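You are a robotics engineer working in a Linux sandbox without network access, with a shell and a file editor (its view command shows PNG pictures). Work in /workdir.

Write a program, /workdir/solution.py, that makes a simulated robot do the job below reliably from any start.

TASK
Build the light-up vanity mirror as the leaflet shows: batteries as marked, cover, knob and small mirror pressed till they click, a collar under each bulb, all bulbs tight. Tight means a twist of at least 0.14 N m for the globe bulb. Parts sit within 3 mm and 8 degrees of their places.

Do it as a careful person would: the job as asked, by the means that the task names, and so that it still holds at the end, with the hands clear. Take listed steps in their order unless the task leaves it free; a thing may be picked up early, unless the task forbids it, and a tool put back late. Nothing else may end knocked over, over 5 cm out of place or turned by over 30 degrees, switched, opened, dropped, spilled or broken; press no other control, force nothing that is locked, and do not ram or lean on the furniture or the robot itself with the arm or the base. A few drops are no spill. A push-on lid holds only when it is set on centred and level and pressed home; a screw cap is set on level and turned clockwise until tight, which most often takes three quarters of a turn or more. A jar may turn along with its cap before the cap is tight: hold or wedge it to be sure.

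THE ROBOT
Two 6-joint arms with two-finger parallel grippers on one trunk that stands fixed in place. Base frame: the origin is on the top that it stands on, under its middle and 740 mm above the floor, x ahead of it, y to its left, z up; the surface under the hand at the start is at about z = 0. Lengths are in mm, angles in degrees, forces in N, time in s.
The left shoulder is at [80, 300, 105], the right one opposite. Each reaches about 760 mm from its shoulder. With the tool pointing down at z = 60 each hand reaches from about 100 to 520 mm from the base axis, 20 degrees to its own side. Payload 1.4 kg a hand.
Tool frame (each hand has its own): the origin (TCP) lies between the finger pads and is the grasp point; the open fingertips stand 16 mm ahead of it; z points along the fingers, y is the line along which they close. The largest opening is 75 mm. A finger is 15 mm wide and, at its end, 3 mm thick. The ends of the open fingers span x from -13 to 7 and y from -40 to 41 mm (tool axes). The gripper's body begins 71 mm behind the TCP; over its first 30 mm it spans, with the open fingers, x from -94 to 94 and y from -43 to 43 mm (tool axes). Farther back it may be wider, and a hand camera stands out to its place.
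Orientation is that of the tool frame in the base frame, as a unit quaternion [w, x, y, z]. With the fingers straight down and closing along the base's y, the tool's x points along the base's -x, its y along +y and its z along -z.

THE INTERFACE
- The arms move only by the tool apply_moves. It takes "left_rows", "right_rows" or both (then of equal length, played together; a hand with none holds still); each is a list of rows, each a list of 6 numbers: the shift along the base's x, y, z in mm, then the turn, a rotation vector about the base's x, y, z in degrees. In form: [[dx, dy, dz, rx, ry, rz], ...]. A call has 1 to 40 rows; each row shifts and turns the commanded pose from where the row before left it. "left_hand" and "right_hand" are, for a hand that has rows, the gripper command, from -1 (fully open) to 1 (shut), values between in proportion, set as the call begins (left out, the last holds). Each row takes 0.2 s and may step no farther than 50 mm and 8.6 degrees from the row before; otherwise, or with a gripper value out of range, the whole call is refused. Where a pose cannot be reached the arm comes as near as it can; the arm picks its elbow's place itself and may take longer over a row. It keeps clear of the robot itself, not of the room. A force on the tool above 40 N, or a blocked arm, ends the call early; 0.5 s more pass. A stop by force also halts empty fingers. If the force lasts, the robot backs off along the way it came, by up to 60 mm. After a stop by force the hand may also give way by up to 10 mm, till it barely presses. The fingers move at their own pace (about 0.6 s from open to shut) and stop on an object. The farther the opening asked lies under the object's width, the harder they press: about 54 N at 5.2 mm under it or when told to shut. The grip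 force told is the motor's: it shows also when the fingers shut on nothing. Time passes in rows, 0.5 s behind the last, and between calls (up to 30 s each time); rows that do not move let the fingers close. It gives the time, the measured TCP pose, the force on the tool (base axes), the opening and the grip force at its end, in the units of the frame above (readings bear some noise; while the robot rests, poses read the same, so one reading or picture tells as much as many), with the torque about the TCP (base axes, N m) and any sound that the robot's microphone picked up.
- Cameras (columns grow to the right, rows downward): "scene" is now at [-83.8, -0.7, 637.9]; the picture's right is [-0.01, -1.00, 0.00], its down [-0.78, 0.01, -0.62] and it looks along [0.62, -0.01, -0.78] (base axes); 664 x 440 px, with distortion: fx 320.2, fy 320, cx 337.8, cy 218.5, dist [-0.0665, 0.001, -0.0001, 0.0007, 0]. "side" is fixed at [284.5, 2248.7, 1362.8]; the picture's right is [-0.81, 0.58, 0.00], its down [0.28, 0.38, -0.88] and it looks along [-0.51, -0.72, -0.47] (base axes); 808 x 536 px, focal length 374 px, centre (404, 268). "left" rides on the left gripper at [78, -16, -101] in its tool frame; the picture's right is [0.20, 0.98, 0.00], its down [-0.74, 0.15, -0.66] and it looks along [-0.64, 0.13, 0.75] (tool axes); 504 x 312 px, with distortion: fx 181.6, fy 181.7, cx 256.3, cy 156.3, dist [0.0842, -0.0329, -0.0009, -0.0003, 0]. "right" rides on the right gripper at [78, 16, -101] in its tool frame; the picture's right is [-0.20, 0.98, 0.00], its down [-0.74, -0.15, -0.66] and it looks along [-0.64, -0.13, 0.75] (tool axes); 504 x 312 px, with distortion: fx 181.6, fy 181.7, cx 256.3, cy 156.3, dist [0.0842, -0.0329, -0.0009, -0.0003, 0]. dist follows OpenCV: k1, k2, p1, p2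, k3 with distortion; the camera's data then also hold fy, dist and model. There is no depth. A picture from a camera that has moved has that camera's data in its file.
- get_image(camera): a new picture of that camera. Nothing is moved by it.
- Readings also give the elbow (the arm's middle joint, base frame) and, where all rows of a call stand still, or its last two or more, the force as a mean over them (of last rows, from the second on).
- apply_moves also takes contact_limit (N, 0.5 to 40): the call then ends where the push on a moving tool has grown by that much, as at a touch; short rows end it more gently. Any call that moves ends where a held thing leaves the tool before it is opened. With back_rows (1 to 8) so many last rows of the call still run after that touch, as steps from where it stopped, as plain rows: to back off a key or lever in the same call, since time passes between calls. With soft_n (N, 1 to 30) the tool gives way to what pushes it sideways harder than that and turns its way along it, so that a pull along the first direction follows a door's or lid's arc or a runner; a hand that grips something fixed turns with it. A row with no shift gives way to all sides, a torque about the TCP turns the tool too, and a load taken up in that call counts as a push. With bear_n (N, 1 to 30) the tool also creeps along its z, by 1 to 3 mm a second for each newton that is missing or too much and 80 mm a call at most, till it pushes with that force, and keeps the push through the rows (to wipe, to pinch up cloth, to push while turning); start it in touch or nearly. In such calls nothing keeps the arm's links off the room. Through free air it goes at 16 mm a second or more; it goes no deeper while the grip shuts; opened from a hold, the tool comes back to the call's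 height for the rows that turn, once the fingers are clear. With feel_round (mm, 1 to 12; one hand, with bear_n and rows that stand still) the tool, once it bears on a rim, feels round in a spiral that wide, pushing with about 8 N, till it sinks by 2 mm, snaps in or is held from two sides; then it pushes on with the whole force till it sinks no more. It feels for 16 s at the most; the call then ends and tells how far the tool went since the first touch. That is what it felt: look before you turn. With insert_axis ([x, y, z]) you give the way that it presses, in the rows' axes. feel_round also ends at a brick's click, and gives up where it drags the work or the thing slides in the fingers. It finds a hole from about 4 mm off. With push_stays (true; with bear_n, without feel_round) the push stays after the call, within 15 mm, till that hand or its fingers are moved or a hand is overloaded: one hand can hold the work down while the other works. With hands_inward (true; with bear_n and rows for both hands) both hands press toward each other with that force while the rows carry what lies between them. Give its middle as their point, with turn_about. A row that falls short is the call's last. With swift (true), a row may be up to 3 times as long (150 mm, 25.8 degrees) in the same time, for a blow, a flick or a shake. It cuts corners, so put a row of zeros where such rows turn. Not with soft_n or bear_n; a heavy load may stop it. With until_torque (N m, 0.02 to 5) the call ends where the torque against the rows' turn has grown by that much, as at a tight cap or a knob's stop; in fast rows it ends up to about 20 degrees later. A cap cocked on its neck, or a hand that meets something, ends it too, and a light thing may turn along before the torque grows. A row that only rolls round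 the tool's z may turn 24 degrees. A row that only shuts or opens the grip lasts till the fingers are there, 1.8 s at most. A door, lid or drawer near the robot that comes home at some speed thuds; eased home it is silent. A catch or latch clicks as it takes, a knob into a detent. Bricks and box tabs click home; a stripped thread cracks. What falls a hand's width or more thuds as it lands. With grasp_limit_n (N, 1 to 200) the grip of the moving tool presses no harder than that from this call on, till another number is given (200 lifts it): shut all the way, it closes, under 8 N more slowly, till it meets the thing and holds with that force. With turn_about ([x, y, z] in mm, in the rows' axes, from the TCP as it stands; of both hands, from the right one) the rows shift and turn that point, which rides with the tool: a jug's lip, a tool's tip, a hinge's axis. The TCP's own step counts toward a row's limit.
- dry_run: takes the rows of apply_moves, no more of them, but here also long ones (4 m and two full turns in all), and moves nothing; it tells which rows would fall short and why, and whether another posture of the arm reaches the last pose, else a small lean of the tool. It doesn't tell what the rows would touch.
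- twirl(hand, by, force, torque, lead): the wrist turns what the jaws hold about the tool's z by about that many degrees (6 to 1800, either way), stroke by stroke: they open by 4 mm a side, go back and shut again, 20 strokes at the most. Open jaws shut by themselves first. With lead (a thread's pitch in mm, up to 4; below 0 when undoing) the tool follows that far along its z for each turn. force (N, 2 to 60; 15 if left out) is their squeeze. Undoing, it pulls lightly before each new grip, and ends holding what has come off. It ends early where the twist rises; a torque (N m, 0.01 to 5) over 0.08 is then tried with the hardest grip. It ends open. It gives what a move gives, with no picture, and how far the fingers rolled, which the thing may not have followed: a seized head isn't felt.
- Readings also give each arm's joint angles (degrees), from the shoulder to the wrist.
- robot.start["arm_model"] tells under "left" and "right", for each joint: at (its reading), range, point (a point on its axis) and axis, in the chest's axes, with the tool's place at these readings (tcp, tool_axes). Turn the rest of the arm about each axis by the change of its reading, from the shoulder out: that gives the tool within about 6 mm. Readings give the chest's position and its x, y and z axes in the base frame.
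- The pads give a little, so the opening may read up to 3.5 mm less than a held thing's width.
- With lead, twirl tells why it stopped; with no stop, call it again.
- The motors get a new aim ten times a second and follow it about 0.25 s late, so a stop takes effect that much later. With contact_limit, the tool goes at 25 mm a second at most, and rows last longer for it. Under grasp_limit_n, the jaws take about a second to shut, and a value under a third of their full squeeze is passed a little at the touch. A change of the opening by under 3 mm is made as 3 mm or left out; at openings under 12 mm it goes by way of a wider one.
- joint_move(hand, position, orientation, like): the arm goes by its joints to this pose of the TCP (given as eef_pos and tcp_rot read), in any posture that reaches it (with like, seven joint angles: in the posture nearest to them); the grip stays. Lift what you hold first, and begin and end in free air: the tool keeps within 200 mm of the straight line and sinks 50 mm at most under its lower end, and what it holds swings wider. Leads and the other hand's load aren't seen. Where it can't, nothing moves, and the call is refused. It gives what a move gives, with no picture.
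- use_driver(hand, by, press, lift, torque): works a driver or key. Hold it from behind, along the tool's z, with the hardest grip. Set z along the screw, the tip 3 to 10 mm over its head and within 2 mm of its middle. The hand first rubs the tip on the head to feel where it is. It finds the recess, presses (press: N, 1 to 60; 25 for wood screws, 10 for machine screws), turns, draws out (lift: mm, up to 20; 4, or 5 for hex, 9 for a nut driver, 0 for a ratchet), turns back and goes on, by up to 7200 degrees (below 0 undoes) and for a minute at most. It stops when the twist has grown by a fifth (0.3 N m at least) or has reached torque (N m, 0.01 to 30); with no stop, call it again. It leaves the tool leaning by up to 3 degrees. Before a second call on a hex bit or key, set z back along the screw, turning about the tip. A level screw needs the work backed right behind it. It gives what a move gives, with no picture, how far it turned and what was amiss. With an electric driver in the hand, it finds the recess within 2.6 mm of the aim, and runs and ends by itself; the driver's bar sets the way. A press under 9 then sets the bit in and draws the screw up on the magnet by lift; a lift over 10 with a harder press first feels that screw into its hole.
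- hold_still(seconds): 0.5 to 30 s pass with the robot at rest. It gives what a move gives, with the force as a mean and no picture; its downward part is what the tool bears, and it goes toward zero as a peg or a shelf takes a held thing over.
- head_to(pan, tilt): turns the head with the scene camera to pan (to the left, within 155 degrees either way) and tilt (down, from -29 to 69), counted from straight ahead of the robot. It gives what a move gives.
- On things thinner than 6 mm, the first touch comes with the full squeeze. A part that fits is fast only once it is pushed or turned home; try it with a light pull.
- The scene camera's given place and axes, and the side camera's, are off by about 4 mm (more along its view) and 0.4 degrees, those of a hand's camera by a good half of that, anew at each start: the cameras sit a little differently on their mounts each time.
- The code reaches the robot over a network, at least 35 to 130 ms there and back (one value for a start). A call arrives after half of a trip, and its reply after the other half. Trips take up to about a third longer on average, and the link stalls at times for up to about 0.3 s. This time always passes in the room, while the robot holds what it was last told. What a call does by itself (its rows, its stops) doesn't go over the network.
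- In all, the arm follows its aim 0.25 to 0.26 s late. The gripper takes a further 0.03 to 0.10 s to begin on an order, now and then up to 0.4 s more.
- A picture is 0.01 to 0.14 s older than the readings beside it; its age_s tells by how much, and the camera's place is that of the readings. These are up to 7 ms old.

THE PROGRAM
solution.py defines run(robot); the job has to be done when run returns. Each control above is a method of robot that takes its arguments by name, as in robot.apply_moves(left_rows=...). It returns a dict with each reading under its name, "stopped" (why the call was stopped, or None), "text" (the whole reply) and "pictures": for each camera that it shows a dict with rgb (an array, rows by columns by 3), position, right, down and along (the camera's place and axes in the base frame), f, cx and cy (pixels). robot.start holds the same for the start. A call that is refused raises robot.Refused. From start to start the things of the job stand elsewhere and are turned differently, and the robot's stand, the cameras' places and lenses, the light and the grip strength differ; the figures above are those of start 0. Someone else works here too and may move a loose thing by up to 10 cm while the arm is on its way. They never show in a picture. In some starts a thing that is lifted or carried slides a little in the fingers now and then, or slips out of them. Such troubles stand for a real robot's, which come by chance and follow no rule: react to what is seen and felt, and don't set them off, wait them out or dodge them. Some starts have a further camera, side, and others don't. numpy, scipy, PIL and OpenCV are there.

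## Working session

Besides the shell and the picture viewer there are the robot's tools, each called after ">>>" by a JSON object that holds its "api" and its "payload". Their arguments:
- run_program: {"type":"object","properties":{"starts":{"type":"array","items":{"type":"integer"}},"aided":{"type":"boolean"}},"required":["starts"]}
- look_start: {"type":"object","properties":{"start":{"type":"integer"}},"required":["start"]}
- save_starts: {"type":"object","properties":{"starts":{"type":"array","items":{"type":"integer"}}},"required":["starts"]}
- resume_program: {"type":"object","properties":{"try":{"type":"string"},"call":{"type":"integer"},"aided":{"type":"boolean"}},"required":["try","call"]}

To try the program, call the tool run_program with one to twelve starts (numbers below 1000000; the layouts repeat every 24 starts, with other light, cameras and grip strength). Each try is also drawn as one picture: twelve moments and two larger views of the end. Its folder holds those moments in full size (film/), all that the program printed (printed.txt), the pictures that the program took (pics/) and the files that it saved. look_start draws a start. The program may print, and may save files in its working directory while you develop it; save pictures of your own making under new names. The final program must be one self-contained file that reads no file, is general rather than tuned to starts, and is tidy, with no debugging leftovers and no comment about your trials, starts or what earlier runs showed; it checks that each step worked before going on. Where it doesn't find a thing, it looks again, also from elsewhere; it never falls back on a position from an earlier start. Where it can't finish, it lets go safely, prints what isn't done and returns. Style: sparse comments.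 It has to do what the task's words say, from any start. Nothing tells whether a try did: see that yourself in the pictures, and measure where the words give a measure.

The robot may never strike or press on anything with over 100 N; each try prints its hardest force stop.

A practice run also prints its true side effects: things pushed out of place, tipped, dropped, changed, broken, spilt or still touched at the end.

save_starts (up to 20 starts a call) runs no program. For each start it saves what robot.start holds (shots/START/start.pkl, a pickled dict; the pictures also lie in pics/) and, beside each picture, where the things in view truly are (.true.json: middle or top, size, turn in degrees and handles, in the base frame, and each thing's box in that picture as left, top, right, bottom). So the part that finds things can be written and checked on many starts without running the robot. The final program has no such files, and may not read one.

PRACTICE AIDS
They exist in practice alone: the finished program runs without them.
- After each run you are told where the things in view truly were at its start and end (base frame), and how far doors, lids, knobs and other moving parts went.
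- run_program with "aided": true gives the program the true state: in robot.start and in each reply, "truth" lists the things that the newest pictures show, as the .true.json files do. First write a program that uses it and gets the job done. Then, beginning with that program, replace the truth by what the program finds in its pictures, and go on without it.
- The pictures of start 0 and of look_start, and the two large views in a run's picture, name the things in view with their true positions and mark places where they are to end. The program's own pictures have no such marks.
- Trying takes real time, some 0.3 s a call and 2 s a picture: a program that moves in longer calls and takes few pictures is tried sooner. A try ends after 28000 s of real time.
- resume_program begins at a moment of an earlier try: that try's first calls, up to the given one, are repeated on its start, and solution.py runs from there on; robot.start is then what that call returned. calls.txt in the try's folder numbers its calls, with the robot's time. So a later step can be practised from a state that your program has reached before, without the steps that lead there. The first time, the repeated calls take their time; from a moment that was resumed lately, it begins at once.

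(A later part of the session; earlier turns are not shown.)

```bash
cd /workdir; cat src/i_job.py src/g_plan.py
```

```text
# ----------------------------------------------------------------- the job

class Seat:
    def __init__(self, kind, xy, yaw=0):
        self.kind, self.T, self.part = kind, pose((*xy, kind.seat)) @ turn(Z, yaw), None


class Assembly(Handler):
    def prepare(self):
        views = self.calibrate()
        self.scan(self.cells(), views)
        plus = [('red', sign, spots((-1.5, 0, 1.5), sign * np.array([17, 18.5, 20]), 31)) for sign in (1, -1)]
        ends = colour_scores(plus, self.frame() @ pose([(*xy, 0) for xy in BAYS]), views)
        self.seats = ([Seat(Battery, xy, 90 if end > 0 else -90) for xy, end in zip(BAYS, ends)]
                      + [Seat(Cover, HOLDER, 90), Seat(Knob, SHAFT), Seat(Mirror, PEG)]
                      + [Seat(kind, xy) for kind in (Collar, Bulb) for xy in SOCKETS])

    def choose(self, seat):
        """The next carry for this seat, and whether it ends there."""
        parts, goal = [p for p in self.loose() if isinstance(p, seat.kind)], self.frame() @ seat.T
        if not parts:
            self.scan(self.cells(True))
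            raise Trouble(f'no {seat.kind.name} was in sight')
        price = lambda plan: plan.cost + 12 * plan.part.failures + 150 * max(0, .4 - plan.part.score)
        direct = min((self.direct_plan(p, p.T, goal) for p in parts), key=price)
        if direct.cost > 36 or direct.part.failures > 1:
            parts.sort(key=lambda p: norm((p.T - goal)[:3, 3]) + 200 * p.failures - 500 * p.score)
            for part in parts:
                relay = self.relay_plan(part, goal)
                if price(relay) + 4 < price(direct):
                    return relay, False
        if direct.grasp is None:
            for part in parts:
                part.failures += 1
            raise Trouble(f'no {seat.kind.name} can be taken')
        return direct, True

    def confirm(self, arm, part):
        """Look whether the part is in its place."""
        view, double = self.sight(arm, False), type(part)(part.T)
        T, share = fit_part(double, part.T, [view], part.T, (2, 2, 1.5, 4, 4, 4), (4, 2, 2))
        miss, ray = gap(T, part.T)[:3], unit(T[:3, 3] - view.T[:3, 3])
        return share > .25 and norm(miss - .6 * ray * (ray @ miss)) < 3 and self.lean(part, T) < 8

    def fit(self, plan, seat):
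        arm, part, goal = plan.arm, plan.part, inv(self.frame()) @ plan.goal
        self.pick(arm, part, plan.grasp)
        arm.clicked = False
        self.insert(arm, goal)
        if part.clicks and norm(part.T[:3, 3]) < 30:
            self.press(arm)
        self.release(arm)
        part.place, part.T = goal, self.frame() @ goal
        try:
            if part.clicks and not arm.clicked and self.confirm(arm, part):
                self.tap(arm, part)
            fast = arm.clicked or not part.clicks
            if isinstance(part, Bulb):
                arm, fast = self.screw(part)
            if not (fast and self.confirm(arm, part)):
                raise Trouble(f'the {part.name} is not home')
            seat.part = part
        finally:
            if not seat.part:
                self.mislay(part, part.T)
        self.doubt(.4, .15)

    def free_hands(self):
        """Lift the hands, and put back what they hold."""
        for arm in self.arms:
            part = arm.held
            if part and not self.holds(arm):
                arm.held = None
                self.mislay(part, arm.tool())
            elif not part and arm.tool()[2, 3] < 140:
                self.grip(arm, arm.opening + 12)
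            if arm.tool()[2, 3] < 140:
                with contextlib.suppress(Trouble):
                    self.rise(arm, 45, raised)
            if arm.adrift:
                self.resync(arm)
            if arm.held:
                self.put_back(arm)

    def reframe(self):
        middle = self.frame()[:3, 3] + 30 * Z
        for arm in sorted(self.arms, key=lambda arm: norm(middle - arm.foot[:3, 3])) * 2:
            if self.face(arm, middle + self.random.normal(0, 20, 3), (300, 420), 50):
                view = self.snap(arm)
                if self.register(view) or self.find_frame(view):
                    return
        raise Trouble('the mirror frame is not to be seen')

    def recover(self):
        self.free_hands()
        self.reframe()
        if self.suspects:
            cells = self.cells(True)
            near = norm(cells[:, None, :2] - np.array(self.suspects)[:, :2], axis=2).min(1) < 150
            if near.any():
                self.scan(cells[near])
            self.suspects = []

    def fill(self, seat):
        shaken = False
        for _ in range(14):
            plan = None
            try:
                if shaken:
                    self.recover()
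                shaken = False
                plan, final = self.choose(seat)
                if final:
                    return self.fit(plan, seat)
                self.pick(plan.arm, plan.part, plan.grasp)
                self.lay(plan.arm, plan.goal)
            except (Trouble, self.robot.Refused) as trouble:
                print(f'trying again: {trouble}')
                shaken = True
                if plan:
                    plan.part.failures += 1
        raise Trouble(f'the {seat.kind.name} could not be fitted')

    def finish(self):
        for _ in range(3):
            with contextlib.suppress(Trouble, self.robot.Refused):
                self.free_hands()
                for arm in self.arms:
                    self.park(arm)
                return


def run(robot):
    job = Assembly(robot)
    try:
        job.prepare()
        for seat in job.seats:
            job.fill(seat)
        print('the mirror is built')
    except (Trouble, robot.Refused) as trouble:
        missing = ', '.join(seat.kind.name for seat in job.seats if not seat.part)
        print(f'{trouble}; not fitted: {missing or "any part"}')
    job.finish()


# ---------------------------------------------------------- choosing a grasp

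Plan = collections.namedtuple('Plan', 'cost arm part grasp goal')


def away(T, height):
    """Tool poses raised within the plane between the fingers."""
    y = T[..., :3, 1]
    return pose(height * unit(Z - y[..., 2:] * y)) @ T


class Planner(Bench):
    def rate(self, arm, part, T, opening, rise):
        """The cost of putting the tool at each pose from above; infinite where it can't."""
        cost = np.full(len(T), np.inf)
        a, above = arm.solve(T), arm.solve(away(T, rise))
        margin = np.minimum(arm.margin(a), arm.margin(above))
        ok = (margin > 2.5) & (T[:, 2, 2] < -.45)
        if not ok.any():
            return cost
        other = self.other(arm)
        solids = self.solids(None, [part]) + self.arm_solids(other, other.home)
        near = [s for s in solids if s.distance(T[ok][:, :3, 3]).min() < 330]
        floors, things = [s for s in near if s.floor], [s for s in near if not s.floor]
        hand = hand_balls(arm, opening)
        low, high = body_balls(arm, a[ok], hand), body_balls(arm, above[ok], hand)
        fingers = np.arange(2 * len(FINGER)) + low.shape[1] - len(hand)
        room = np.minimum(clearance(low, things, table=False), clearance(high, things, table=False))
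        body = clearance(np.delete(low, fingers, 1), floors + things)
        tips = clearance(low[:, fingers], floors)
        penalty = (40 * np.exp(-room / 2.5) + 40 * np.exp(-body / 5) + 30 * np.exp(-margin[ok] / 5)
                   + .008 * angle(T[ok][:, :3, 2], -Z) ** 2 + .02 * abs(a[ok][:, 5]))
        cost[ok] = np.where((room > 1 - 2.5 * min(2, part.failures)) & (body > 3) & (tips > .5), penalty, np.inf)
        return cost

    def outlook(self, arm, T):
        """A cost for seeing little of the frame from these tool poses."""
        p = apply(inv(T @ arm.mount()) @ self.frame(), PROBES[::3])
        x, y = p[..., 0] / p[..., 2], p[..., 1] / p[..., 2]
        seen = (p[..., 2] > 30) & (abs(x) < 1.25) & (abs(y) < .8) & ((y < -.2) | (abs(x) > .55))
        return 25 * np.exp(-seen.sum(-1) / 12)

    def carry_plan(self, arm, part, start, goals, later=None):
        """The cheapest grasp to take the part at start and set it at one of the goals.

        later is what each goal will cost afterwards; without it the goals are on the frame.
        """
        options = []
        for family in part.grasps(later is None):
            cost = family.cost + self.rate(arm, part, start @ family.T, family.spread, 30)
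            cost += self.random.uniform(0, 8 * part.failures, len(cost))
            options += [family._replace(T=G, cost=c) for G, c in zip(family.T, cost) if c < np.inf]
        best, known = Plan(np.inf, arm, part, None, None), {}
        for grasp in sorted(options, key=lambda grasp: grasp.cost):
            if grasp.cost + (0 if later is None else later.min()) >= best.cost:
                break
            T = goals @ grasp.T
            keys = [t.tobytes() for t in (T + 1e-7).round(2) + 0]
            if any(key not in known for key in keys):
                cost = self.rate(arm, part, T, grasp.width + 8, 22)
                known.update(zip(keys, cost + (self.outlook(arm, T) if later is None else later)))
            cost = grasp.cost + np.array([known[key] for key in keys])
            if cost.min() < best.cost:
                best = Plan(cost.min(), arm, part, grasp, goals[cost.argmin()])
        return best

    def direct_plan(self, part, start, goal):
        arms = [arm for arm in self.arms if max(norm((T - arm.foot)[:2, 3]) for T in (start, goal)) < 720]
        plans = [self.carry_plan(arm, part, start, goal @ part.alike()) for arm in arms]
        return min(plans + [Plan(np.inf, None, part, None, None)], key=lambda plan: plan.cost)

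    def free_spots(self, part, arms):
        """Poses in which the part can lie for a while, handy for these arms."""
        points = apply(self.board, spots(range(-280, 181, 20), range(-420, 421, 20), 0))
        points[:, 2] = self.floor(points)
        things = [s for s in self.solids(None, [part]) if not s.floor] + frame_solids(self.frame())[:1]
        room = clearance(np.c_[points + 25 * Z, 0 * points[:, 0] + 35][:, None], things, False)
        merit = 2 * room - sum(abs(norm(points - arm.foot[:3, 3], axis=1) - 290) for arm in arms)
        poses = []
        for i in peaks(np.where((room > 8) & (points[:, 0] > 90), merit + 1e3, 0), points, 45, 30, 0):
            T = pose(points[i]) @ part.rests()
            balls = carried(T, part.balls)
            level = (self.floor(balls[:, None, :, :3] + 22 * circle(4)[:, None]) == points[i, 2]).all((1, 2))
            poses.append(T[level & (clearance(balls, things, False) > 16)])
        return np.concatenate([T for T in poses if len(T)][:5] + [np.zeros((0, 4, 4))])

    def relay_plan(self, part, goal):
        """The cheapest way to lay the part down where it is easier to take to the goal."""
        nearest = lambda T: min(self.arms, key=lambda arm: norm((T - arm.foot)[:2, 3]))
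        arm, alike = nearest(part.T), part.alike()
        rests = self.free_spots(part, (arm, nearest(goal)))
        later = np.array([self.direct_plan(part, T, goal).cost for T in rests])
        keep = np.argsort(later)[:14]
        if not np.isfinite(later).any():
            return Plan(np.inf, arm, part, None, None)
        return self.carry_plan(arm, part, part.T, (rests[keep, None] @ alike).reshape(-1, 4, 4),
                               np.repeat(later[keep], len(alike)))

    def sweep_plan(self, arm, part):
        """The best clockwise sweep of the tool round a standing bulb, in the bulb's axes."""
        best = (-np.inf, None)
        for tilt in (0, 9, -9, 17, -17, 25, -25, 33, -33):
            G = turn(Z, np.arange(360, -180, -5)) @ turn(Y, tilt) @ DOWN @ pose((0, 0, -4))
            T = self.frame() @ part.place @ G
            cost = np.maximum(*(self.rate(arm, part, raised(T, h), 54, 20) for h in (0, part.lodge - part.seat)))
            good = (cost - .008 * tilt ** 2 < 15)[1:] & (abs(np.diff(arm.solve(T), axis=0)).max(1) < 11)
            for start in np.flatnonzero(good[:72]):
                count = np.r_[good[start:start + 32], False].argmin()
                merit = count - cost[start + 1:start + count + 1].mean()
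                if count > 5 and merit > best[0]:
                    best = (merit, G[start + 1:start + count + 1])
        return best
```

```bash
cd /workdir; cat src/d_sight.py src/e_pfind.py
```

```text
# ---------------------------------------------------------------- pictures

def sample(image, uv):
    flat = np.nan_to_num(uv, nan=-9).reshape(-1, 2).astype(np.float32)
    count = len(flat)
    grid = np.resize(flat, (count // 512 + 1, 512, 2))
    values = cv2.remap(image, grid, None, cv2.INTER_LINEAR)
    return values.reshape(-1, *image.shape[2:])[:count].reshape(uv.shape[:-1] + image.shape[2:])


class View:
    """A picture of a hand camera with its pose, and what blocks its sight."""

    def __init__(self, arm, rgb, T):
        self.arm, self.T, self.local, self.quality = arm, T, None, (0, 0, 0)
        self.state, self.opening = arm.state(), arm.opening
        self.rgb = cv2.GaussianBlur(rgb.astype(np.float32), (0, 0), .6)
        self.depth = np.zeros(rgb.shape[:2], np.float32)
        self.depth[2:-2, 2:-2] = 5000
        self.maps = {}

    def project(self, points, T=None):
        T = self.T if T is None else T
        return self.image_of((points - T[:3, 3]) @ T[:3, :3])

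    def image_of(self, p):
        fx, fy, cx, cy, (k1, k2, p1, p2, _) = self.arm.lens
        z = np.maximum(p[..., 2], 1e-3)
        x, y = p[..., 0] / z, p[..., 1] / z
        r = x * x + y * y
        g = np.where(r < 2.7, 1 + k1 * r + k2 * r * r, 9)
        uv = np.stack([fx * (x * g + 2 * p1 * x * y + p2 * (r + 2 * x * x)) + cx,
                       fy * (y * g + p1 * (r + 2 * y * y) + 2 * p2 * x * y) + cy], -1)
        return np.clip(uv, -999, 1999)

    def block(self, groups):
        """Hide what lies behind each group of balls."""
        around = circle(10)
        for balls in groups:
            p = (balls[:, :3] - self.T[:3, 3]) @ self.T[:3, :3]
            seen = (p[:, 2] > balls[:, 3]) & (p[:, 2] > .45 * norm(p, axis=1))
            if not seen.any():
                continue
            p, radii = p[seen], balls[seen, 3]
            u = unit(np.cross(p, [.01, 1, 0]))
            rim = around[:, :1, None] * u + around[:, 1:2, None] * unit(np.cross(p, u))
            rim = p + rim * radii[:, None] * 1.1
            rim[..., 2] = np.maximum(rim[..., 2], norm(rim[..., :2], axis=-1) / 1.64)
            mask = np.zeros(self.depth.shape, np.uint8)
            hull = cv2.convexHull(self.image_of(rim).reshape(-1, 2).round().astype(np.int32))
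            cv2.fillConvexPoly(mask, hull, 1)
            self.depth[mask > 0] = np.minimum(self.depth[mask > 0], norm(p, axis=1).min())

    def shows(self, points, uv=None):
        uv = self.project(points) if uv is None else uv
        column = np.clip(uv[..., 0] + .5, 0, self.depth.shape[1] - 1).astype(int)
        row = np.clip(uv[..., 1] + .5, 0, self.depth.shape[0] - 1).astype(int)
        return self.depth[row, column] > norm(points - self.T[:3, 3], axis=-1)

    def map(self, name):
        if name not in self.maps:
            self.maps[name] = COLOURS[name](*np.moveaxis(self.rgb / self.arm.white + .04, 2, 0)).astype(np.float32)
        return self.maps[name]

    def edges(self, points, tangents, outward, colour, kind, reach):
        """Search across each point for a rise (1), a fall (-1), either (0) or a line (2)."""
        uv = self.project(points)
        t = self.project(points + .5 * tangents) - uv
        n = unit(t[:, ::-1] * [-1, 1])
        n *= np.sign(((self.project(points + .5 * outward) - uv) * n).sum(1))[:, None]
        steps = np.arange(-reach - 2, reach + 2.01, .5)
        line = uv[:, None] + steps[:, None] * n[:, None]
        values = sample(self.map(colour), line)
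        rise = values[:, 5:-3] - values[:, 3:-5]
        if kind == 2:
            left, right = values[:, :-8], values[:, 8:]
            strength = values[:, 4:-4] - np.maximum(left, right) / 2 - (left + right) / 4
        else:
            strength = kind * rise if kind else norm(rise, axis=-1)
        steps = steps[4:-4]
        strength = strength * self.shows(points[:, None], line[:, 4:-4])
        inner = strength[:, 1:-1]
        crest = inner * (inner >= strength[:, :-2]) * (inner >= strength[:, 2:])
        best = (crest * np.exp(-.5 * (steps[1:-1] / reach) ** 2)).argmax(1) + 1
        a, b, c = (strength[np.arange(len(uv)), best + k] for k in (-1, 0, 1))
        found = uv + (steps[best] + (a - c) / 4 / np.minimum(a - 2 * b + c, -1e-6))[:, None] * n
        shown = self.shows(points, uv + 1.5 * n) & self.shows(points, uv - 1.5 * n)
        return found, n, np.where(shown & (b >= a) & (b >= c), b, 0), shown


def exposure(g):
    return np.percentile(g[::4, ::4], 90)


COLOURS = {
    'light': lambda r, g, b: (r + g + b) / 3 / exposure(g),
    'tones': lambda r, g, b: np.dstack([(r + g + b) / 3, 2 * (r - g), 1.5 * (g - b)]) / exposure(g),
    'warm': lambda r, g, b: np.log(np.sqrt(r * g) / b),
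    'gold': lambda r, g, b: np.clip(np.log(g / b) / .35 - .3, 0, 1),
    'pink': lambda r, g, b: np.clip((np.log(r / g) - .9 * np.log(g / b)) / .11 - .4, 0, 1),
    'red': lambda r, g, b: np.clip(np.log(r / g) / .6, 0, 1),
    'blue': lambda r, g, b: np.clip(np.log(b / r) / .4 - .3, 0, 1),
    'white': lambda r, g, b: (np.clip(g / exposure(g) / .2 - 2.2, 0, 1)
                              * np.clip(2 - np.hypot(np.log(r / g), np.log(g / b)) / .12, 0, 1)),
    'slope': lambda r, g, b: np.dstack(np.gradient(cv2.GaussianBlur((r + g + b) / 3 / exposure(g), (0, 0), .7))[::-1]),
}


def hand_groups(arm, opening):
    """The hand as a few convex pieces, a little enlarged."""
    z = FINGER[:, 2]
    groups = [PALM[:9] + [0, 0, 0, 4]]
    for flip in (1, -1):
        side = (FINGER + [0, opening / 2, 0, 2]) * [1, flip, 1, 1]
        groups += [side[z > -10], side[z < -5]]
    return groups


def finger_edges(opening):
    z, back = np.linspace(14, -22, 19), np.linspace(13, -22, 12)
    lines = [(np.c_[7 + 0 * z, np.interp(z, [-22, -10, 0, 8, 14], [11.2, 6.7, 5, 3.6, 2.4]), z], (.3, 1, 0)),
             (np.c_[np.interp(back, [-22, 0, 13], [-32.7, -17.8, -6.7]), 0 * back, back], -Y),
             (np.linspace((5, 0, 15.5), (-1, 0, 15.5), 5), -Y)]
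    rows = [((p + opening / 2 * Y) * flip, unit(np.gradient(p, axis=0)) * flip, 0 * p + np.multiply(out, flip))
            for p, out in lines for flip in ([1, 1, 1], [1, -1, 1])]
    return map(np.vstack, zip(*rows))


def solve_pose(residuals, count, information, mean, scale, rounds=4):
    """Robust Gauss-Newton with a Gaussian prior; gives the values and what the data told."""
    x = np.zeros(count)
    for _ in range(rounds):
        r = residuals(x)
        J = np.array([residuals(x + .01 * e) - r for e in np.eye(count)]).T / .01
        weight = 1 / (1 + (r / scale) ** 2) / (.15 + scale ** 2)
        told = J.T @ (weight[:, None] * J)
        x = x + np.linalg.solve(told + information, information @ (mean - x) - J.T @ (weight * r))
    return x, told, residuals(x)


# --------------------------------------------------- the frame as a landmark

def frame_lines():
    def run(a, b, outward, count):
        return np.linspace(a, b, count), np.tile(outward, (count, 1))

    holes = [(np.add((*xy, SOCKET_TOP), 7.05 * circle(14)), circle(14)) for xy in SOCKETS]
    floor = [run((x + s * 6.8, y - 8, 31), (x + s * 6.8, y + 12, 31), s * X, 4)
             for x, y in BAYS for s in (1, -1)]
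    rim = ([run((x, -100, 32.3), (x, 100, 32.3), X, 24) for x in (-66.3, 119.1)]
           + [run((-60, y, 32.3), (115, y, 32.3), Y, 22) for y in (-106.4, 106.4)])
    sides = ([run((130 * s, -160, 29.3), (130 * s, 160, 29.3), s * X, 24) for s in (1, -1)]
             + [run((-120, 169 * s, 29.3), (120, 169 * s, 29.3), s * Y, 20) for s in (1, -1)])
    return [(*map(np.vstack, zip(*lines)), colour, kind, least) for lines, colour, kind, least in
            ((holes + floor, 'light', 1, .06), (rim, 'warm', 2, .03), (sides, 'light', -1, .05))]


def frame_probes():
    dark = [(*xy, 50) for xy in SOCKETS] * 3 + [(-100, y, 31) for y in range(-60, 130, 10)]
    white = ([(x, y, 30) for x in (-75, -9, 62, 122) for y in (-160, -138, -118, 118, 138, 160)]
             + [(x, y, 30) for x in (-122, -79) for y in range(-160, 161, 20)]
             + [p for xy in SOCKETS for p in np.add((*xy, 50), 10 * circle(4))])
    grey = [(x, y, 15) for x in range(-120, 121, 30) for y in (-184, 184)]
    return np.array(dark + white + grey, float), np.repeat([-1.5, 1, -.5], [len(dark), len(white), len(grey)])


FRAME_LINES, (PROBES, PROBE_TONES) = frame_lines(), frame_probes()


def probe_scores(view, p, blur):
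    """How well the frame's dark and light spots, given in camera axes, match the picture."""
    uv = view.image_of(p)
    seen = view.shows(view.T[:3, 3] + norm(p, axis=-1)[..., None] * Z, uv)
    tones = sample(np.log(cv2.GaussianBlur(view.map('light'), (0, 0), blur) + .1), uv)
    count = seen.sum(-1, keepdims=True) + 1e-6
    a, b = ((v - (v * seen).sum(-1, keepdims=True) / count) * seen for v in (tones, PROBE_TONES))
    match = (a * b).sum(-1) / np.sqrt((a * a + .01 * seen).sum(-1) * (b * b).sum(-1) + 1e-9)
    return match * np.minimum(1, count[:, 0] / 70) ** .5


def fit_frame(view, frame, guess, spread, reaches):
    """Move the view's camera, within the given covariance, onto the frame's edges."""
    information = np.linalg.inv(spread)
    for reach in reaches:
        data, shown_count = [], 0
        for points, outward, colour, kind, least in FRAME_LINES:
            points, outward = apply(frame, points), outward @ frame[:3, :3].T
            found, n, strength, shown = view.edges(points, np.cross(outward, Z), outward, colour, kind, reach)
            if kind == -1:
                shown &= ((view.T[:3, 3] - points) * outward).sum(1) < -10
            good = shown & (strength > least)
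            data.append((points[good], found[good], n[good]))
            shown_count += shown.sum()
        points, found, n = map(np.vstack, zip(*data))
        residuals = lambda x: ((view.project(points, moved(view.T, x)) - found) * n).sum(1)
        x, told, r = solve_pose(residuals, 6, information, gap(guess, view.T), reach / 7, 3)
        view.T = moved(view.T, x)
    return told, (abs(r) < .5).sum(), shown_count


KINDS = (Battery, Cover, Mirror, Collar, Knob, Bulb)


# ------------------------------------------------------------ finding parts

def sharpness(view, centres):
    sight = view.T[:3, 3] - centres
    return np.minimum(2, (300 / norm(sight, axis=-1)) ** 2) * np.clip(unit(sight)[..., 2], .05, 1)


def pooled(views, centres, measure):
    """The mean over the views of a score, each weighted by how well it shows the spot."""
    total, weights = np.zeros(len(centres)), np.full(len(centres), .06)
    for view in views:
        weight = sharpness(view, centres)
        uv = view.project(centres)
        some = (weight > .12) & (uv > -30).all(1) & (uv < np.add(view.depth.shape[::-1], 30)).all(1)
        if some.any():
            score, share = measure(view, some)
            weight = weight[some] * np.clip(2 * share - .7, 0, 1)
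            total[some] += weight * score
            weights[some] += weight
    return total / weights


def colour_scores(marks, T, views):
    def measure(view, some):
        score, share = 0, 1
        for colour, weight, points in marks:
            p = apply(T[some], points)
            uv = view.project(p)
            seen = view.shows(p, uv)
            score = score + weight * (sample(view.map(colour), uv) * seen).sum(1) / (seen.sum(1) + 1e-6)
            share = np.minimum(share, seen.mean(1) + .2 * (weight < 0))
        return score, share
    return pooled(views, T[:, :3, 3], measure)


def slope_scores(view, p, outward):
    """How well the picture's slopes run across the outlines p."""
    uv = view.project(p)
    n = unit(view.project(p + outward) - uv)
    g, seen = sample(view.map('slope'), uv), view.shows(p, uv)
    across = (abs((g * n).sum(-1)) - abs(g[..., 0] * n[..., 1] - g[..., 1] * n[..., 0])) / (norm(g, axis=-1) + .015)
    return (across * seen).sum(-1) / (seen.sum(-1) + 1e-6), seen.mean(-1)


def globe_scores(centres, views):
    def measure(view, some):
        sight = unit(centres[some] - view.T[:3, 3])[:, None]
        u = unit(np.cross(sight, [1, .1, 0]))
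        out = circle(18)[:, :1] * u + circle(18)[:, 1:2] * np.cross(sight, u)
        return slope_scores(view, centres[some, None] + 20 * out, out)
    return pooled(views, centres, measure)


def peaks(scores, centres, apart, count, least):
    scores, found = scores.copy(), []
    while len(found) < count and len(scores) and scores.max() > least:
        found.append(scores.argmax())
        scores[norm(centres[:, :2] - centres[found[-1], :2], axis=1) < apart] = -9
    return found


def neck_pose(centre, views, floor):
    """The likeliest way for a bulb's neck to point from a globe at centre."""
    drops = [d for d in (-3, 16, 30, 43, 65) if abs(centre[2] - floor - max(20, 7 + 46 * np.sin(np.radians(d)))) < 11]
    ways = [(yaw, 90 - drop) for yaw in range(0, 360, 10) for drop in drops or [16]]
    if centre[2] - floor > 40:
        ways.append((0, 0))
    T = np.array([pose(centre) @ turn(Z, yaw) @ turn(Y, tilt) for yaw, tilt in ways])
    stations = np.array([(-19, 12), (-23, 12), (-27, 12), (-33, 6.8), (-37, 6.8), (-41, 6.8)])

    def measure(view, some):
        axis, sight = T[some, :3, 2], unit(centre - view.T[:3, 3])
        side = unit(np.cross(axis, sight))[:, None]
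        out = np.concatenate([side * s + 0 * stations[:, :1] for s in (1, -1)], 1)
        p = centre + np.tile(axis[:, None] * stations[:, :1], (1, 2, 1)) + out * np.tile(stations[:, 1:], (2, 1))
        open_air = norm(np.cross(p - centre, sight), axis=-1) > 22
        each, seen = slope_scores(view, p[..., None, :], out[..., None, :])
        return (each * open_air + .25 * ~open_air).mean(1), seen.mean(1)

    score = (pooled(views, T[:, :3, 3], measure)
             + .4 * colour_scores([('white', 1, spots((-6, 0, 6), (-6, 6), -24))], T, views))
    return T[score.argmax()]


def fit_part(part, T, views, mean, spread, reaches):
    """Fit the outline to the views; gives the pose and the share of the outline that is found."""
    information = np.diag(np.r_[np.power(spread, -2.), 10])
    for reach in reaches:
        data = []
        for view in views:
            p, tangents, outward = part.outline(T, view.T[:3, 3])
            found, n, strength, shown = view.edges(p, tangents, outward, 'tones', 0, reach)
            good = strength > .022
            data.append((view, apply(inv(T), p[good]), found[good], n[good], shown.sum()))

        def residuals(x):
            S = moved(T, x[:6])
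            return np.concatenate([((v.project(apply(S, p)) - found) * n).sum(1) + x[6] for v, p, found, n, _ in data])

        x, told, r = solve_pose(residuals, 7, information, np.r_[gap(mean, T), 0], reach / 4, 2)
        T = moved(T, x[:6])
    return T, (abs(r) < .7).sum() / (sum(d[4] for d in data) + 8)


def best_views(part, T, views, count):
    rim = apply(T, part.balls[:, :3])
    worth = [sharpness(v, T[:3, 3]) * v.shows(np.vstack([rim + 9 * d for d in (X, -X, Y, -Y)])).mean() ** 2 for v in views]
    return [views[i] for i in np.argsort(worth)[::-1][:count] if worth[i] > .08]
```

```bash
cd /workdir; cat src/f_bench.py src/f_find.py
```

```text
# ------------------------------------- the bench: what is where, and getting about

class Bench:
    """Tracks the frame and the arms' errors in one Kalman filter, and plans free moves."""

    def __init__(self, robot):
        self.robot, self.random = robot, np.random.default_rng(0)
        n = len(ERROR_MEAN)
        self.x = np.r_[ERROR_MEAN, ERROR_MEAN, 0, 0, 0]
        self.P = np.diag(np.r_[ERROR_SD, ERROR_SD, 0, 0, 0] ** 2)
        self.slots = {'left': np.arange(n), 'right': np.arange(n, 2 * n)}
        self.arms = [Arm(robot, 'left', self.x[:n]), Arm(robot, 'right', self.x[n:2 * n])]
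        self.board, self.surveyed, self.parts, self.seats, self.suspects = None, False, [], [], []

    def frame(self, x=None):
        x = self.x[-3:] if x is None else x
        return pose((x[0], x[1], 0)) @ turn(Z, x[2])

    def doubt(self, shift, spin):
        self.P[-3:, -3:] += np.diag([shift, shift, spin]) ** 2

    def other(self, arm):
        return self.arms[arm is self.arms[0]]

    def arm_solids(self, arm, a):
        return [Solid(pose(ball[:3]), (0, 0, 0), ball[3]) for ball in body_balls(arm, a, np.array([[-10, 0, -80, 115.]]))]

    def solids(self, arm, without=()):
        solids = [Solid(pose((-10, 0, 300)), (60, 300))]
        for a in self.arms:
            solids += [Solid(a.base() @ pose((5, 0, 70)), (52, 70)), Solid(a.base(), (38, 102, 18))]
        if arm:
            solids += self.arm_solids(self.other(arm), self.other(arm).angles())
        if self.board is None:
            return solids + [Solid(pose(), (900, 1500, 125)), Solid(pose((1000, 0, 0)), (490, 1500, 280))]
        solids += board_solids(self.board) + frame_solids(self.frame())
        if arm and not self.surveyed:
            solids.append(Solid(pose(), (900, 1500, 90)))
        return solids + [s for part in self.parts if part not in without and not part.holder
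                         for s in part.solids()]

    def hand(self, arm, opening=None):
        balls = hand_balls(arm, arm.opening if opening is None else opening)
        return np.vstack([balls, carried(arm.held.T, arm.held.balls)]) if arm.held else balls

    def room(self, arm, a, hand=None, solids=None):
        hand = self.hand(arm) if hand is None else hand
        return clearance(body_balls(arm, a, hand), self.solids(arm) if solids is None else solids)

    def route(self, arm, start, goal, hand):
        solids = self.solids(arm)
        ends = self.room(arm, np.array([start, goal]), hand, solids)
        up = lambda a, k: np.clip(a + k * np.array([0, -1, -.2, .2, 0, 0]), LOW + 4, HIGH - 4)
        folded = lambda a: np.r_[a[0], HOME[1:4], a[4:]]
        vias = [[]] + [via for k in (4, 9, 16, 26) for via in
                       ([up(start, k)], [up(goal, k)], [up(start, k), up(goal, k)],
                        [up((start + goal) / 2, k)], [up(start, k), folded(goal)],
                        [folded(start), up(goal, k)])]
        vias += [[up(start, 9), folded(start), folded(goal), up(goal, 9)]]
        vias += [[up(start, 5), np.clip((start + goal) / 2 + self.random.normal(0, 25, 6), LOW + 4, HIGH - 4),
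                  up(goal, 5)] for _ in range(40)]
        corners = [np.array([start, *via, goal]) for via in vias]
        best = (-np.inf, None)
        for c in sorted(corners, key=lambda c: norm(np.diff(c, axis=0) * [1, 1, 1, .6, .5, .4], axis=1).sum()):
            path = np.vstack([np.linspace(a, b, int(abs(b - a).max() / 2.5) + 2)[1:] for a, b in zip(c, c[1:])])
            way = np.cumsum(norm(np.diff(forward(np.vstack([start, path]))[:, :3, 3], axis=0), axis=1))
            need = np.minimum(26, np.minimum(ends[0] + .25 * way, ends[1] + .25 * (way[-1] - way)))
            spare = (self.room(arm, path, hand, solids) - need).min()
            if spare > -3:
                return path
            if spare > best[0]:
                best = (spare, path)
        if best[0] < -14:
            raise Trouble('no free way')
        return best[1]

    def travel(self, arm, goal, rest=1):
        arm.learn(arm.glide(self.route(arm, arm.angles(), goal, self.hand(arm)), rest=rest))

    def park(self, arm):
        if abs(arm.angles() - arm.home).max() > 4:
            self.travel(arm, arm.home, 0)

    def lookouts(self, arm, target, distance, tilt, count=2500):
        """Joint angles from which the camera sees the target above the fingertips."""
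        draw = lambda a, b: self.random.uniform(a, b, count)
        T = (pose(target) @ turn(Z, draw(0, 360)) @ turn(Y, 180 - tilt * np.sqrt(draw(0, 1)))
             @ turn(Z, draw(0, 360)) @ pose(np.outer(draw(*distance), -Z))
             @ turn(X, draw(-28, -14)) @ turn(Y, draw(-22, 22)))
        a = arm.solve(T @ inv(arm.mount()))
        keep = arm.margin(a) > 4
        return a[keep], T[keep]

    def best_lookout(self, arm, a, cost):
        a = a[np.argsort(cost + .1 * norm((a - arm.angles()) * [1, 1, 1, .6, .5, .4], axis=1))]
        for some in np.array_split(a, len(a) // 100 + 1):
            free = self.room(arm, some) > 28
            if free.any():
                return some[free][0]
        return None

    def face(self, arm, target, distance, tilt=60):
        self.park(self.other(arm))
        a, T = self.lookouts(arm, target, distance, tilt)
        a = self.best_lookout(arm, a, angle(T[:, :3, 3] - target, Z)) if len(a) else None
        if a is not None:
            self.travel(arm, a)
        return a is not None

    def blank(self, arm, rgb=None):
        view = View(arm, np.zeros((*arm.size, 3)) if rgb is None else rgb, arm.camera(arm.state(), arm.errors))
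        view.block(carried(arm.tool(), group) for group in hand_groups(arm, arm.opening))
        return view

    def snap(self, arm):
        view = self.blank(arm, self.robot.get_image(camera=arm.name)['pictures'][arm.name]['rgb'])
        for a in self.arms:
            balls = body_balls(a, a.angles(), np.array([[-20, 0, -75, 95.]]))
            view.block([balls[:3], balls[3:8]] + ([] if a is arm else [balls[8:]]))
        return view

    def look(self, arm):
        view = self.snap(arm)
        self.register(view)
        return view

    def register(self, view):
        """Correct the filter by the frame's edges, if the view shows enough of them."""
        arm, frame = view.arm, self.frame()
        slots = np.r_[self.slots[arm.name], np.arange(len(self.x) - 3, len(self.x))]
        self.P[slots[:6], slots[:6]] += .012 ** 2
        self.doubt(.05, .02)
        seen_as = lambda x: frame @ inv(self.frame(x[-3:])) @ arm.camera(view.state, x[:-3])
        view.T = guess = seen_as(self.x[slots])
        view.local = None
        H = np.zeros((6, len(self.x)))
        H[:, slots] = np.array([gap(seen_as(self.x[slots] + .01 * e), guess) for e in np.eye(len(slots))]).T / .01
        S = H @ self.P @ H.T + np.diag([.3] * 3 + [.07] * 3) ** 2
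        probes = apply(frame, PROBES)
        shown = view.shows(probes)
        if shown.sum() < 25:
            return False
        depth = view.depth.copy()
        view.block(part.spheres(arm.tool()) for part in self.parts if part.holder in (None, arm))
        steps = self.random.multivariate_normal(np.zeros(6), S, 12)
        blur = np.mean([norm(view.project(probes[shown], moved(guess, s)) - view.project(probes[shown]), axis=1)
                        for s in steps])
        if blur > 4:
            view.T = moved(guess, self.search(view, probes, S))
        told, good, total = fit_frame(view, frame, guess, S, (5, 3, 2, 2) if blur > 1.5 else (3, 2, 2))
        step, view.depth = gap(view.T, guess), depth
        view.quality = good, total, step @ np.linalg.solve(S, step)
        if good < max(20, .4 * total) or view.quality[2] > 45:
            view.T = guess
            return False
        gain = self.P @ H.T @ np.linalg.inv(S)
        self.x += gain @ step
        self.P -= gain @ (S - np.linalg.inv(np.linalg.inv(S) + told / 2)) @ gain.T
        self.P = (self.P + self.P.T) / 2
        view.local = inv(frame) @ view.T
        view.T = self.frame() @ view.local
        for part in self.parts:
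            if part.place is not None:
                part.T = self.frame() @ part.place
        return True

    def search(self, view, probes, S):
        """A rough camera correction, by ever narrower random draws."""
        mean, spread = np.zeros(6), S * 1.5
        for blur, count in ((3, 2500), (2, 1000), (1.5, 600), (1, 600)):
            steps = self.random.multivariate_normal(mean, spread, count)
            T = pose(view.T[:3, 3] + steps[:, :3], turn(steps[:, 3:], 1)[:, :3, :3] @ view.T[:3, :3])
            score = probe_scores(view, apply(inv(T), probes), blur)
            top = steps[np.argsort(-score)[:14]]
            mean, spread = top[0], np.cov(top.T) * .6 + spread * .03
        return mean

    def find_frame(self, view):
        """Look for the frame anywhere on the table."""
        spots = np.array(list(itertools.product(range(150, 560, 12), range(-800, 800, 12), range(-30, 31, 10))))
        spots = spots[view.shows(spots * [1, 1, 0])]
        frames = pose(spots * [1, 1, 0]) @ turn(Z, spots[:, 2])
        score = np.concatenate([probe_scores(view, apply(inv(view.T) @ T, PROBES), 2.5)
                                for T in np.array_split(frames, len(frames) // 2000 + 1)]) if len(spots) else []
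        x, P = self.x.copy(), self.P.copy()
        for _ in range(3):
            if not len(spots) or score.max() < .3:
                break
            best = spots[score.argmax()]
            self.x[-3:], self.P[-3:], self.P[:, -3:] = best, 0, 0
            self.doubt(25, 5)
            if self.register(view) and view.quality[0] > max(70, .55 * view.quality[1]):
                return True
            self.x[:], self.P = x, P.copy()
            score[norm(spots[:, :2] - best[:2], axis=1) < 40] = 0
        return False

    def balance(self, view):
        points = apply(self.frame(), PROBES[PROBE_TONES > 0])
        colours = sample(view.rgb, view.project(points[view.shows(points)]))
        view.arm.white = np.percentile(colours, 65, axis=0).astype(np.float32)
        view.maps = {}

    def gauge(self, arm, rgb):
        """Place the camera on the hand by the outline of the open fingers."""
        slots, view = self.slots[arm.name][23:29], View(arm, rgb, arm.mount())
        points, tangents, outward = finger_edges(arm.opening)
        information, shift = np.diag(ERROR_SD[23:29] ** -2), np.zeros(6)
        for reach in (6, 4, 3, 2):
            found, n, strength, _ = view.edges(points, tangents, outward, 'light', 1, reach)
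            residuals = lambda x: ((view.project(points, moved(view.T, x)) - found) * n).sum(1)[strength > .025]
            x, told, r = solve_pose(residuals, 6, information, -shift, reach / 5, 3)
            shift, view.T = shift + x, moved(view.T, x)
        if (abs(r) < .4).sum() > 35:
            self.x[slots] = shift
            self.P[np.ix_(slots, slots)] = np.linalg.inv(information + told / 2)

    def calibrate(self):
        for arm in self.arms:
            self.gauge(arm, self.robot.start['pictures'][arm.name]['rgb'])
            arm.glide(np.linspace(arm.angles(), arm.angles() - [0, 12, 0, 0, 0, 0], 4)[1:])
            arm.glide(np.linspace(arm.angles(), arm.home, 20)[1:], **{f'{arm.name}_hand': .9})
        for y, x in ((150, 280), (450, 280), (-200, 280), (-500, 280), (0, 200), (300, 380), (650, 250),
                     (-300, 380), (100, 400), (-700, 250)):
            arm = self.arms[y < 0]
            if self.face(arm, np.array([x, y, 0.]), (380, 460), 45) and self.find_frame(view := self.snap(arm)):
                break
            self.park(arm)
        else:
            raise Trouble('the mirror frame is not to be seen')
        self.board, views = self.frame(), [view]
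        for arm in (arm, self.other(arm)):
            self.park(self.other(arm))
            taken = np.zeros((0, 6))
            for k in range(9):
                middle = apply(self.frame(), [(-30, 0, 30)])[0]
                a, T = self.lookouts(arm, middle, (340, 520) if k < 2 else (220, 420), 58, 6000)
                novelty = norm((a[:, None] - taken) * [1, 1, 1, 1, 1, .6], axis=2).min(1, initial=90)
                a = self.best_lookout(arm, a, .025 * angle(T[:, :3, 3] - middle, Z) ** 2 - novelty) if len(a) else None
                if a is None:
                    continue
                self.travel(arm, a)
                view = self.snap(arm)
                if self.register(view):
                    self.balance(view)
                    views.append(view)
                    self.board = self.frame()
                taken = np.vstack([taken, a])
                if sum(v.arm is arm for v in views) >= 6:
                    break
        return views

    def cells(self, on_frame=False):
        cells = apply(self.board, spots(range(-320, 281, 25), range(-525, 526, 25), 20))
        free = clearance(np.c_[cells + 40 * Z, 0 * cells[:, 0]][:, None], self.solids(None, self.parts)) > 0
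        return cells[free & (cells[:, 0] > 0) & (on_frame | (frame_solids(self.frame())[0].distance(cells) > 0))]

    def survey(self, cells):
        """Pictures that show each of the cells from two or more places."""
        need, views = np.full(len(cells), 1.5), []

        def worth(T):
            sight = T[..., None, :3, 3] - cells
            far = norm(sight, axis=-1)
            hidden = np.any([board_solids(self.board)[1].distance(cells + k * sight) < 10 for k in (.15, .35, .6)], 0)
            return np.minimum(1, (330 / far) ** 2 * (sight[..., 2] / far) ** 1.5) * ~hidden

        for arm in sorted(self.arms, key=lambda a: abs(a.angles() - a.home).max() < 4):
            own = cells[:, 1] * arm.foot[1, 3] > 0
            if not own.any():
                continue
            self.park(self.other(arm))
            targets = self.random.choice(cells[own], 70)
            a, T = map(np.concatenate, zip(*(self.lookouts(arm, t, (230, 380), 60, 150) for t in targets)))
            keep = self.random.permutation(len(a))[:500]
            keep = keep[self.room(arm, a[keep]) > 40]
            a, T = a[keep], T[keep]
            blank = self.blank(arm)
            p = apply(inv(T), cells)
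            gives = worth(T) * blank.shows(apply(blank.T, p.reshape(-1, 3)).reshape(p.shape))
            gives *= gives > .15
            for _ in range(8):
                gain = np.minimum(gives, need)[:, own].sum(1)
                if not len(gain) or gain.max() < 9:
                    break
                best = (gain - .05 * norm(a - arm.angles(), axis=1)).argmax()
                self.travel(arm, a[best])
                views.append(self.look(arm))
                need = np.maximum(0, need - gives[best] * views[-1].shows(cells))
                gives[norm(T[:, :3, 3] - T[best, :3, 3], axis=1) < 70] = 0
        self.surveyed = True
        return views

    def floor(self, points):
        return support(self.board, self.frame(), points)

    def settle(self, part, T, views, reaches):
        """Fit a resting part, trusting its support as far as that is level."""
        floors = self.floor(apply(T, part.balls[:, :3]) + 6 * circle(4)[:, None])
        level = np.ptp(floors) == 0
        if isinstance(part, Bulb):
            return fit_part(part, T, views, T, (9, 9, 5, 12, 12, 12), reaches)
        height = floors.mean() + part.half
        mean = pose((*T[:2, 3], height)) @ turn(Z, heading(T[:3, 0]))
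        return fit_part(part, T, views, mean, (9, 9, 1.5, 1.5, 1.5, 9) if level else (9, 9, 4, 10, 10, 9), reaches)

    def candidates(self, kind, cells, views):
        rest = pose(cells + np.outer(self.floor(cells) + kind.half, Z))
        if kind is Bulb:
            holes = [p + 57 * Z for p in apply(self.board, [(*xy, 0) for xy in RACK_HOLES])
                     if norm(cells - p, axis=1).min() < 15]
            p = np.vstack([rest[:, :3, 3], rest[:, :3, 3] + 13 * Z, *holes])
            p = p[colour_scores([('white', 1, 8 * circle(3))], pose(p), views) > .5]
            score = globe_scores(p, views)
            return [neck_pose(p[i], views, min(BOARD_TOP, self.floor(p[i]))) for i in peaks(score, p, 25, 12, .2)]
        if len(kind.yaws) > 1:
            middle = [(kind.marks[0][0], 1, np.array([(0, 0, kind.half / 2)]))]
            rest = rest[colour_scores(middle, rest, views) > .4]
            rest = rest[::1 + len(rest) // 1500]
            rest = (rest[:, None] @ turn(Z, kind.yaws)).reshape(-1, 4, 4)
        else:
            colour, _, points = kind.marks[0]
            rest = rest[colour_scores([(colour, 1, points[::4])], rest, views) > .15]
        score = colour_scores(kind.marks, rest, views)
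        return [rest[i] for i in peaks(score, rest[:, :3, 3], 14, 2 * kind.count + 3, .25)]

    def examine(self, part, views, reaches=(3, 2, 2)):
        """Refit a resting part, and score how surely it lies there."""
        part.T, share = self.settle(part, part.T, views, reaches)
        part.score = share * min(1, colour_scores(part.marks, part.T[None], views)[0] + .25)
        return part.score

    def loose(self):
        return [part for part in self.parts if part.place is None and not part.holder]

    def detect(self, cells, views, kinds=KINDS):
        """All loose parts that the views show near the cells, best first."""
        fine = (cells[:, None] * [1, 1, 0] + spots(*[np.arange(-10.5, 11, 4.2)] * 2, 0)).reshape(-1, 3)
        fixed = [s for s in self.solids(None, self.loose()) if not s.floor]
        found, kept = [], []
        for kind in kinds:
            for part in map(kind, self.candidates(kind, fine, views)):
                near = best_views(part, part.T, views, 4)
                if near and self.examine(part, near) > .2 and all(
                        s.distance(part.T[:3, 3]) > part.half - 4 for s in fixed):
                    found.append(part)
        for part in sorted(found, key=lambda p: -p.score):
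            if not any(map(part.overlaps, kept)):
                kept.append(part)
        return kept

    def scan(self, cells, views=()):
        """Look the cells over and renew what is known of the loose parts there."""
        views = [*views, *self.survey(cells)]
        for view in views:
            view.T = view.arm.camera(view.state, view.arm.errors) if view.local is None else self.frame() @ view.local
        found = self.detect(cells, views)
        for old in self.loose():
            same = [part for part in found if part.overlaps(old)]
            for part in same:
                part.failures = old.failures
            if same or norm(cells[:, :2] - old.T[:2, 3], axis=1).min() < 18:
                self.parts.remove(old)
        self.parts += found
```

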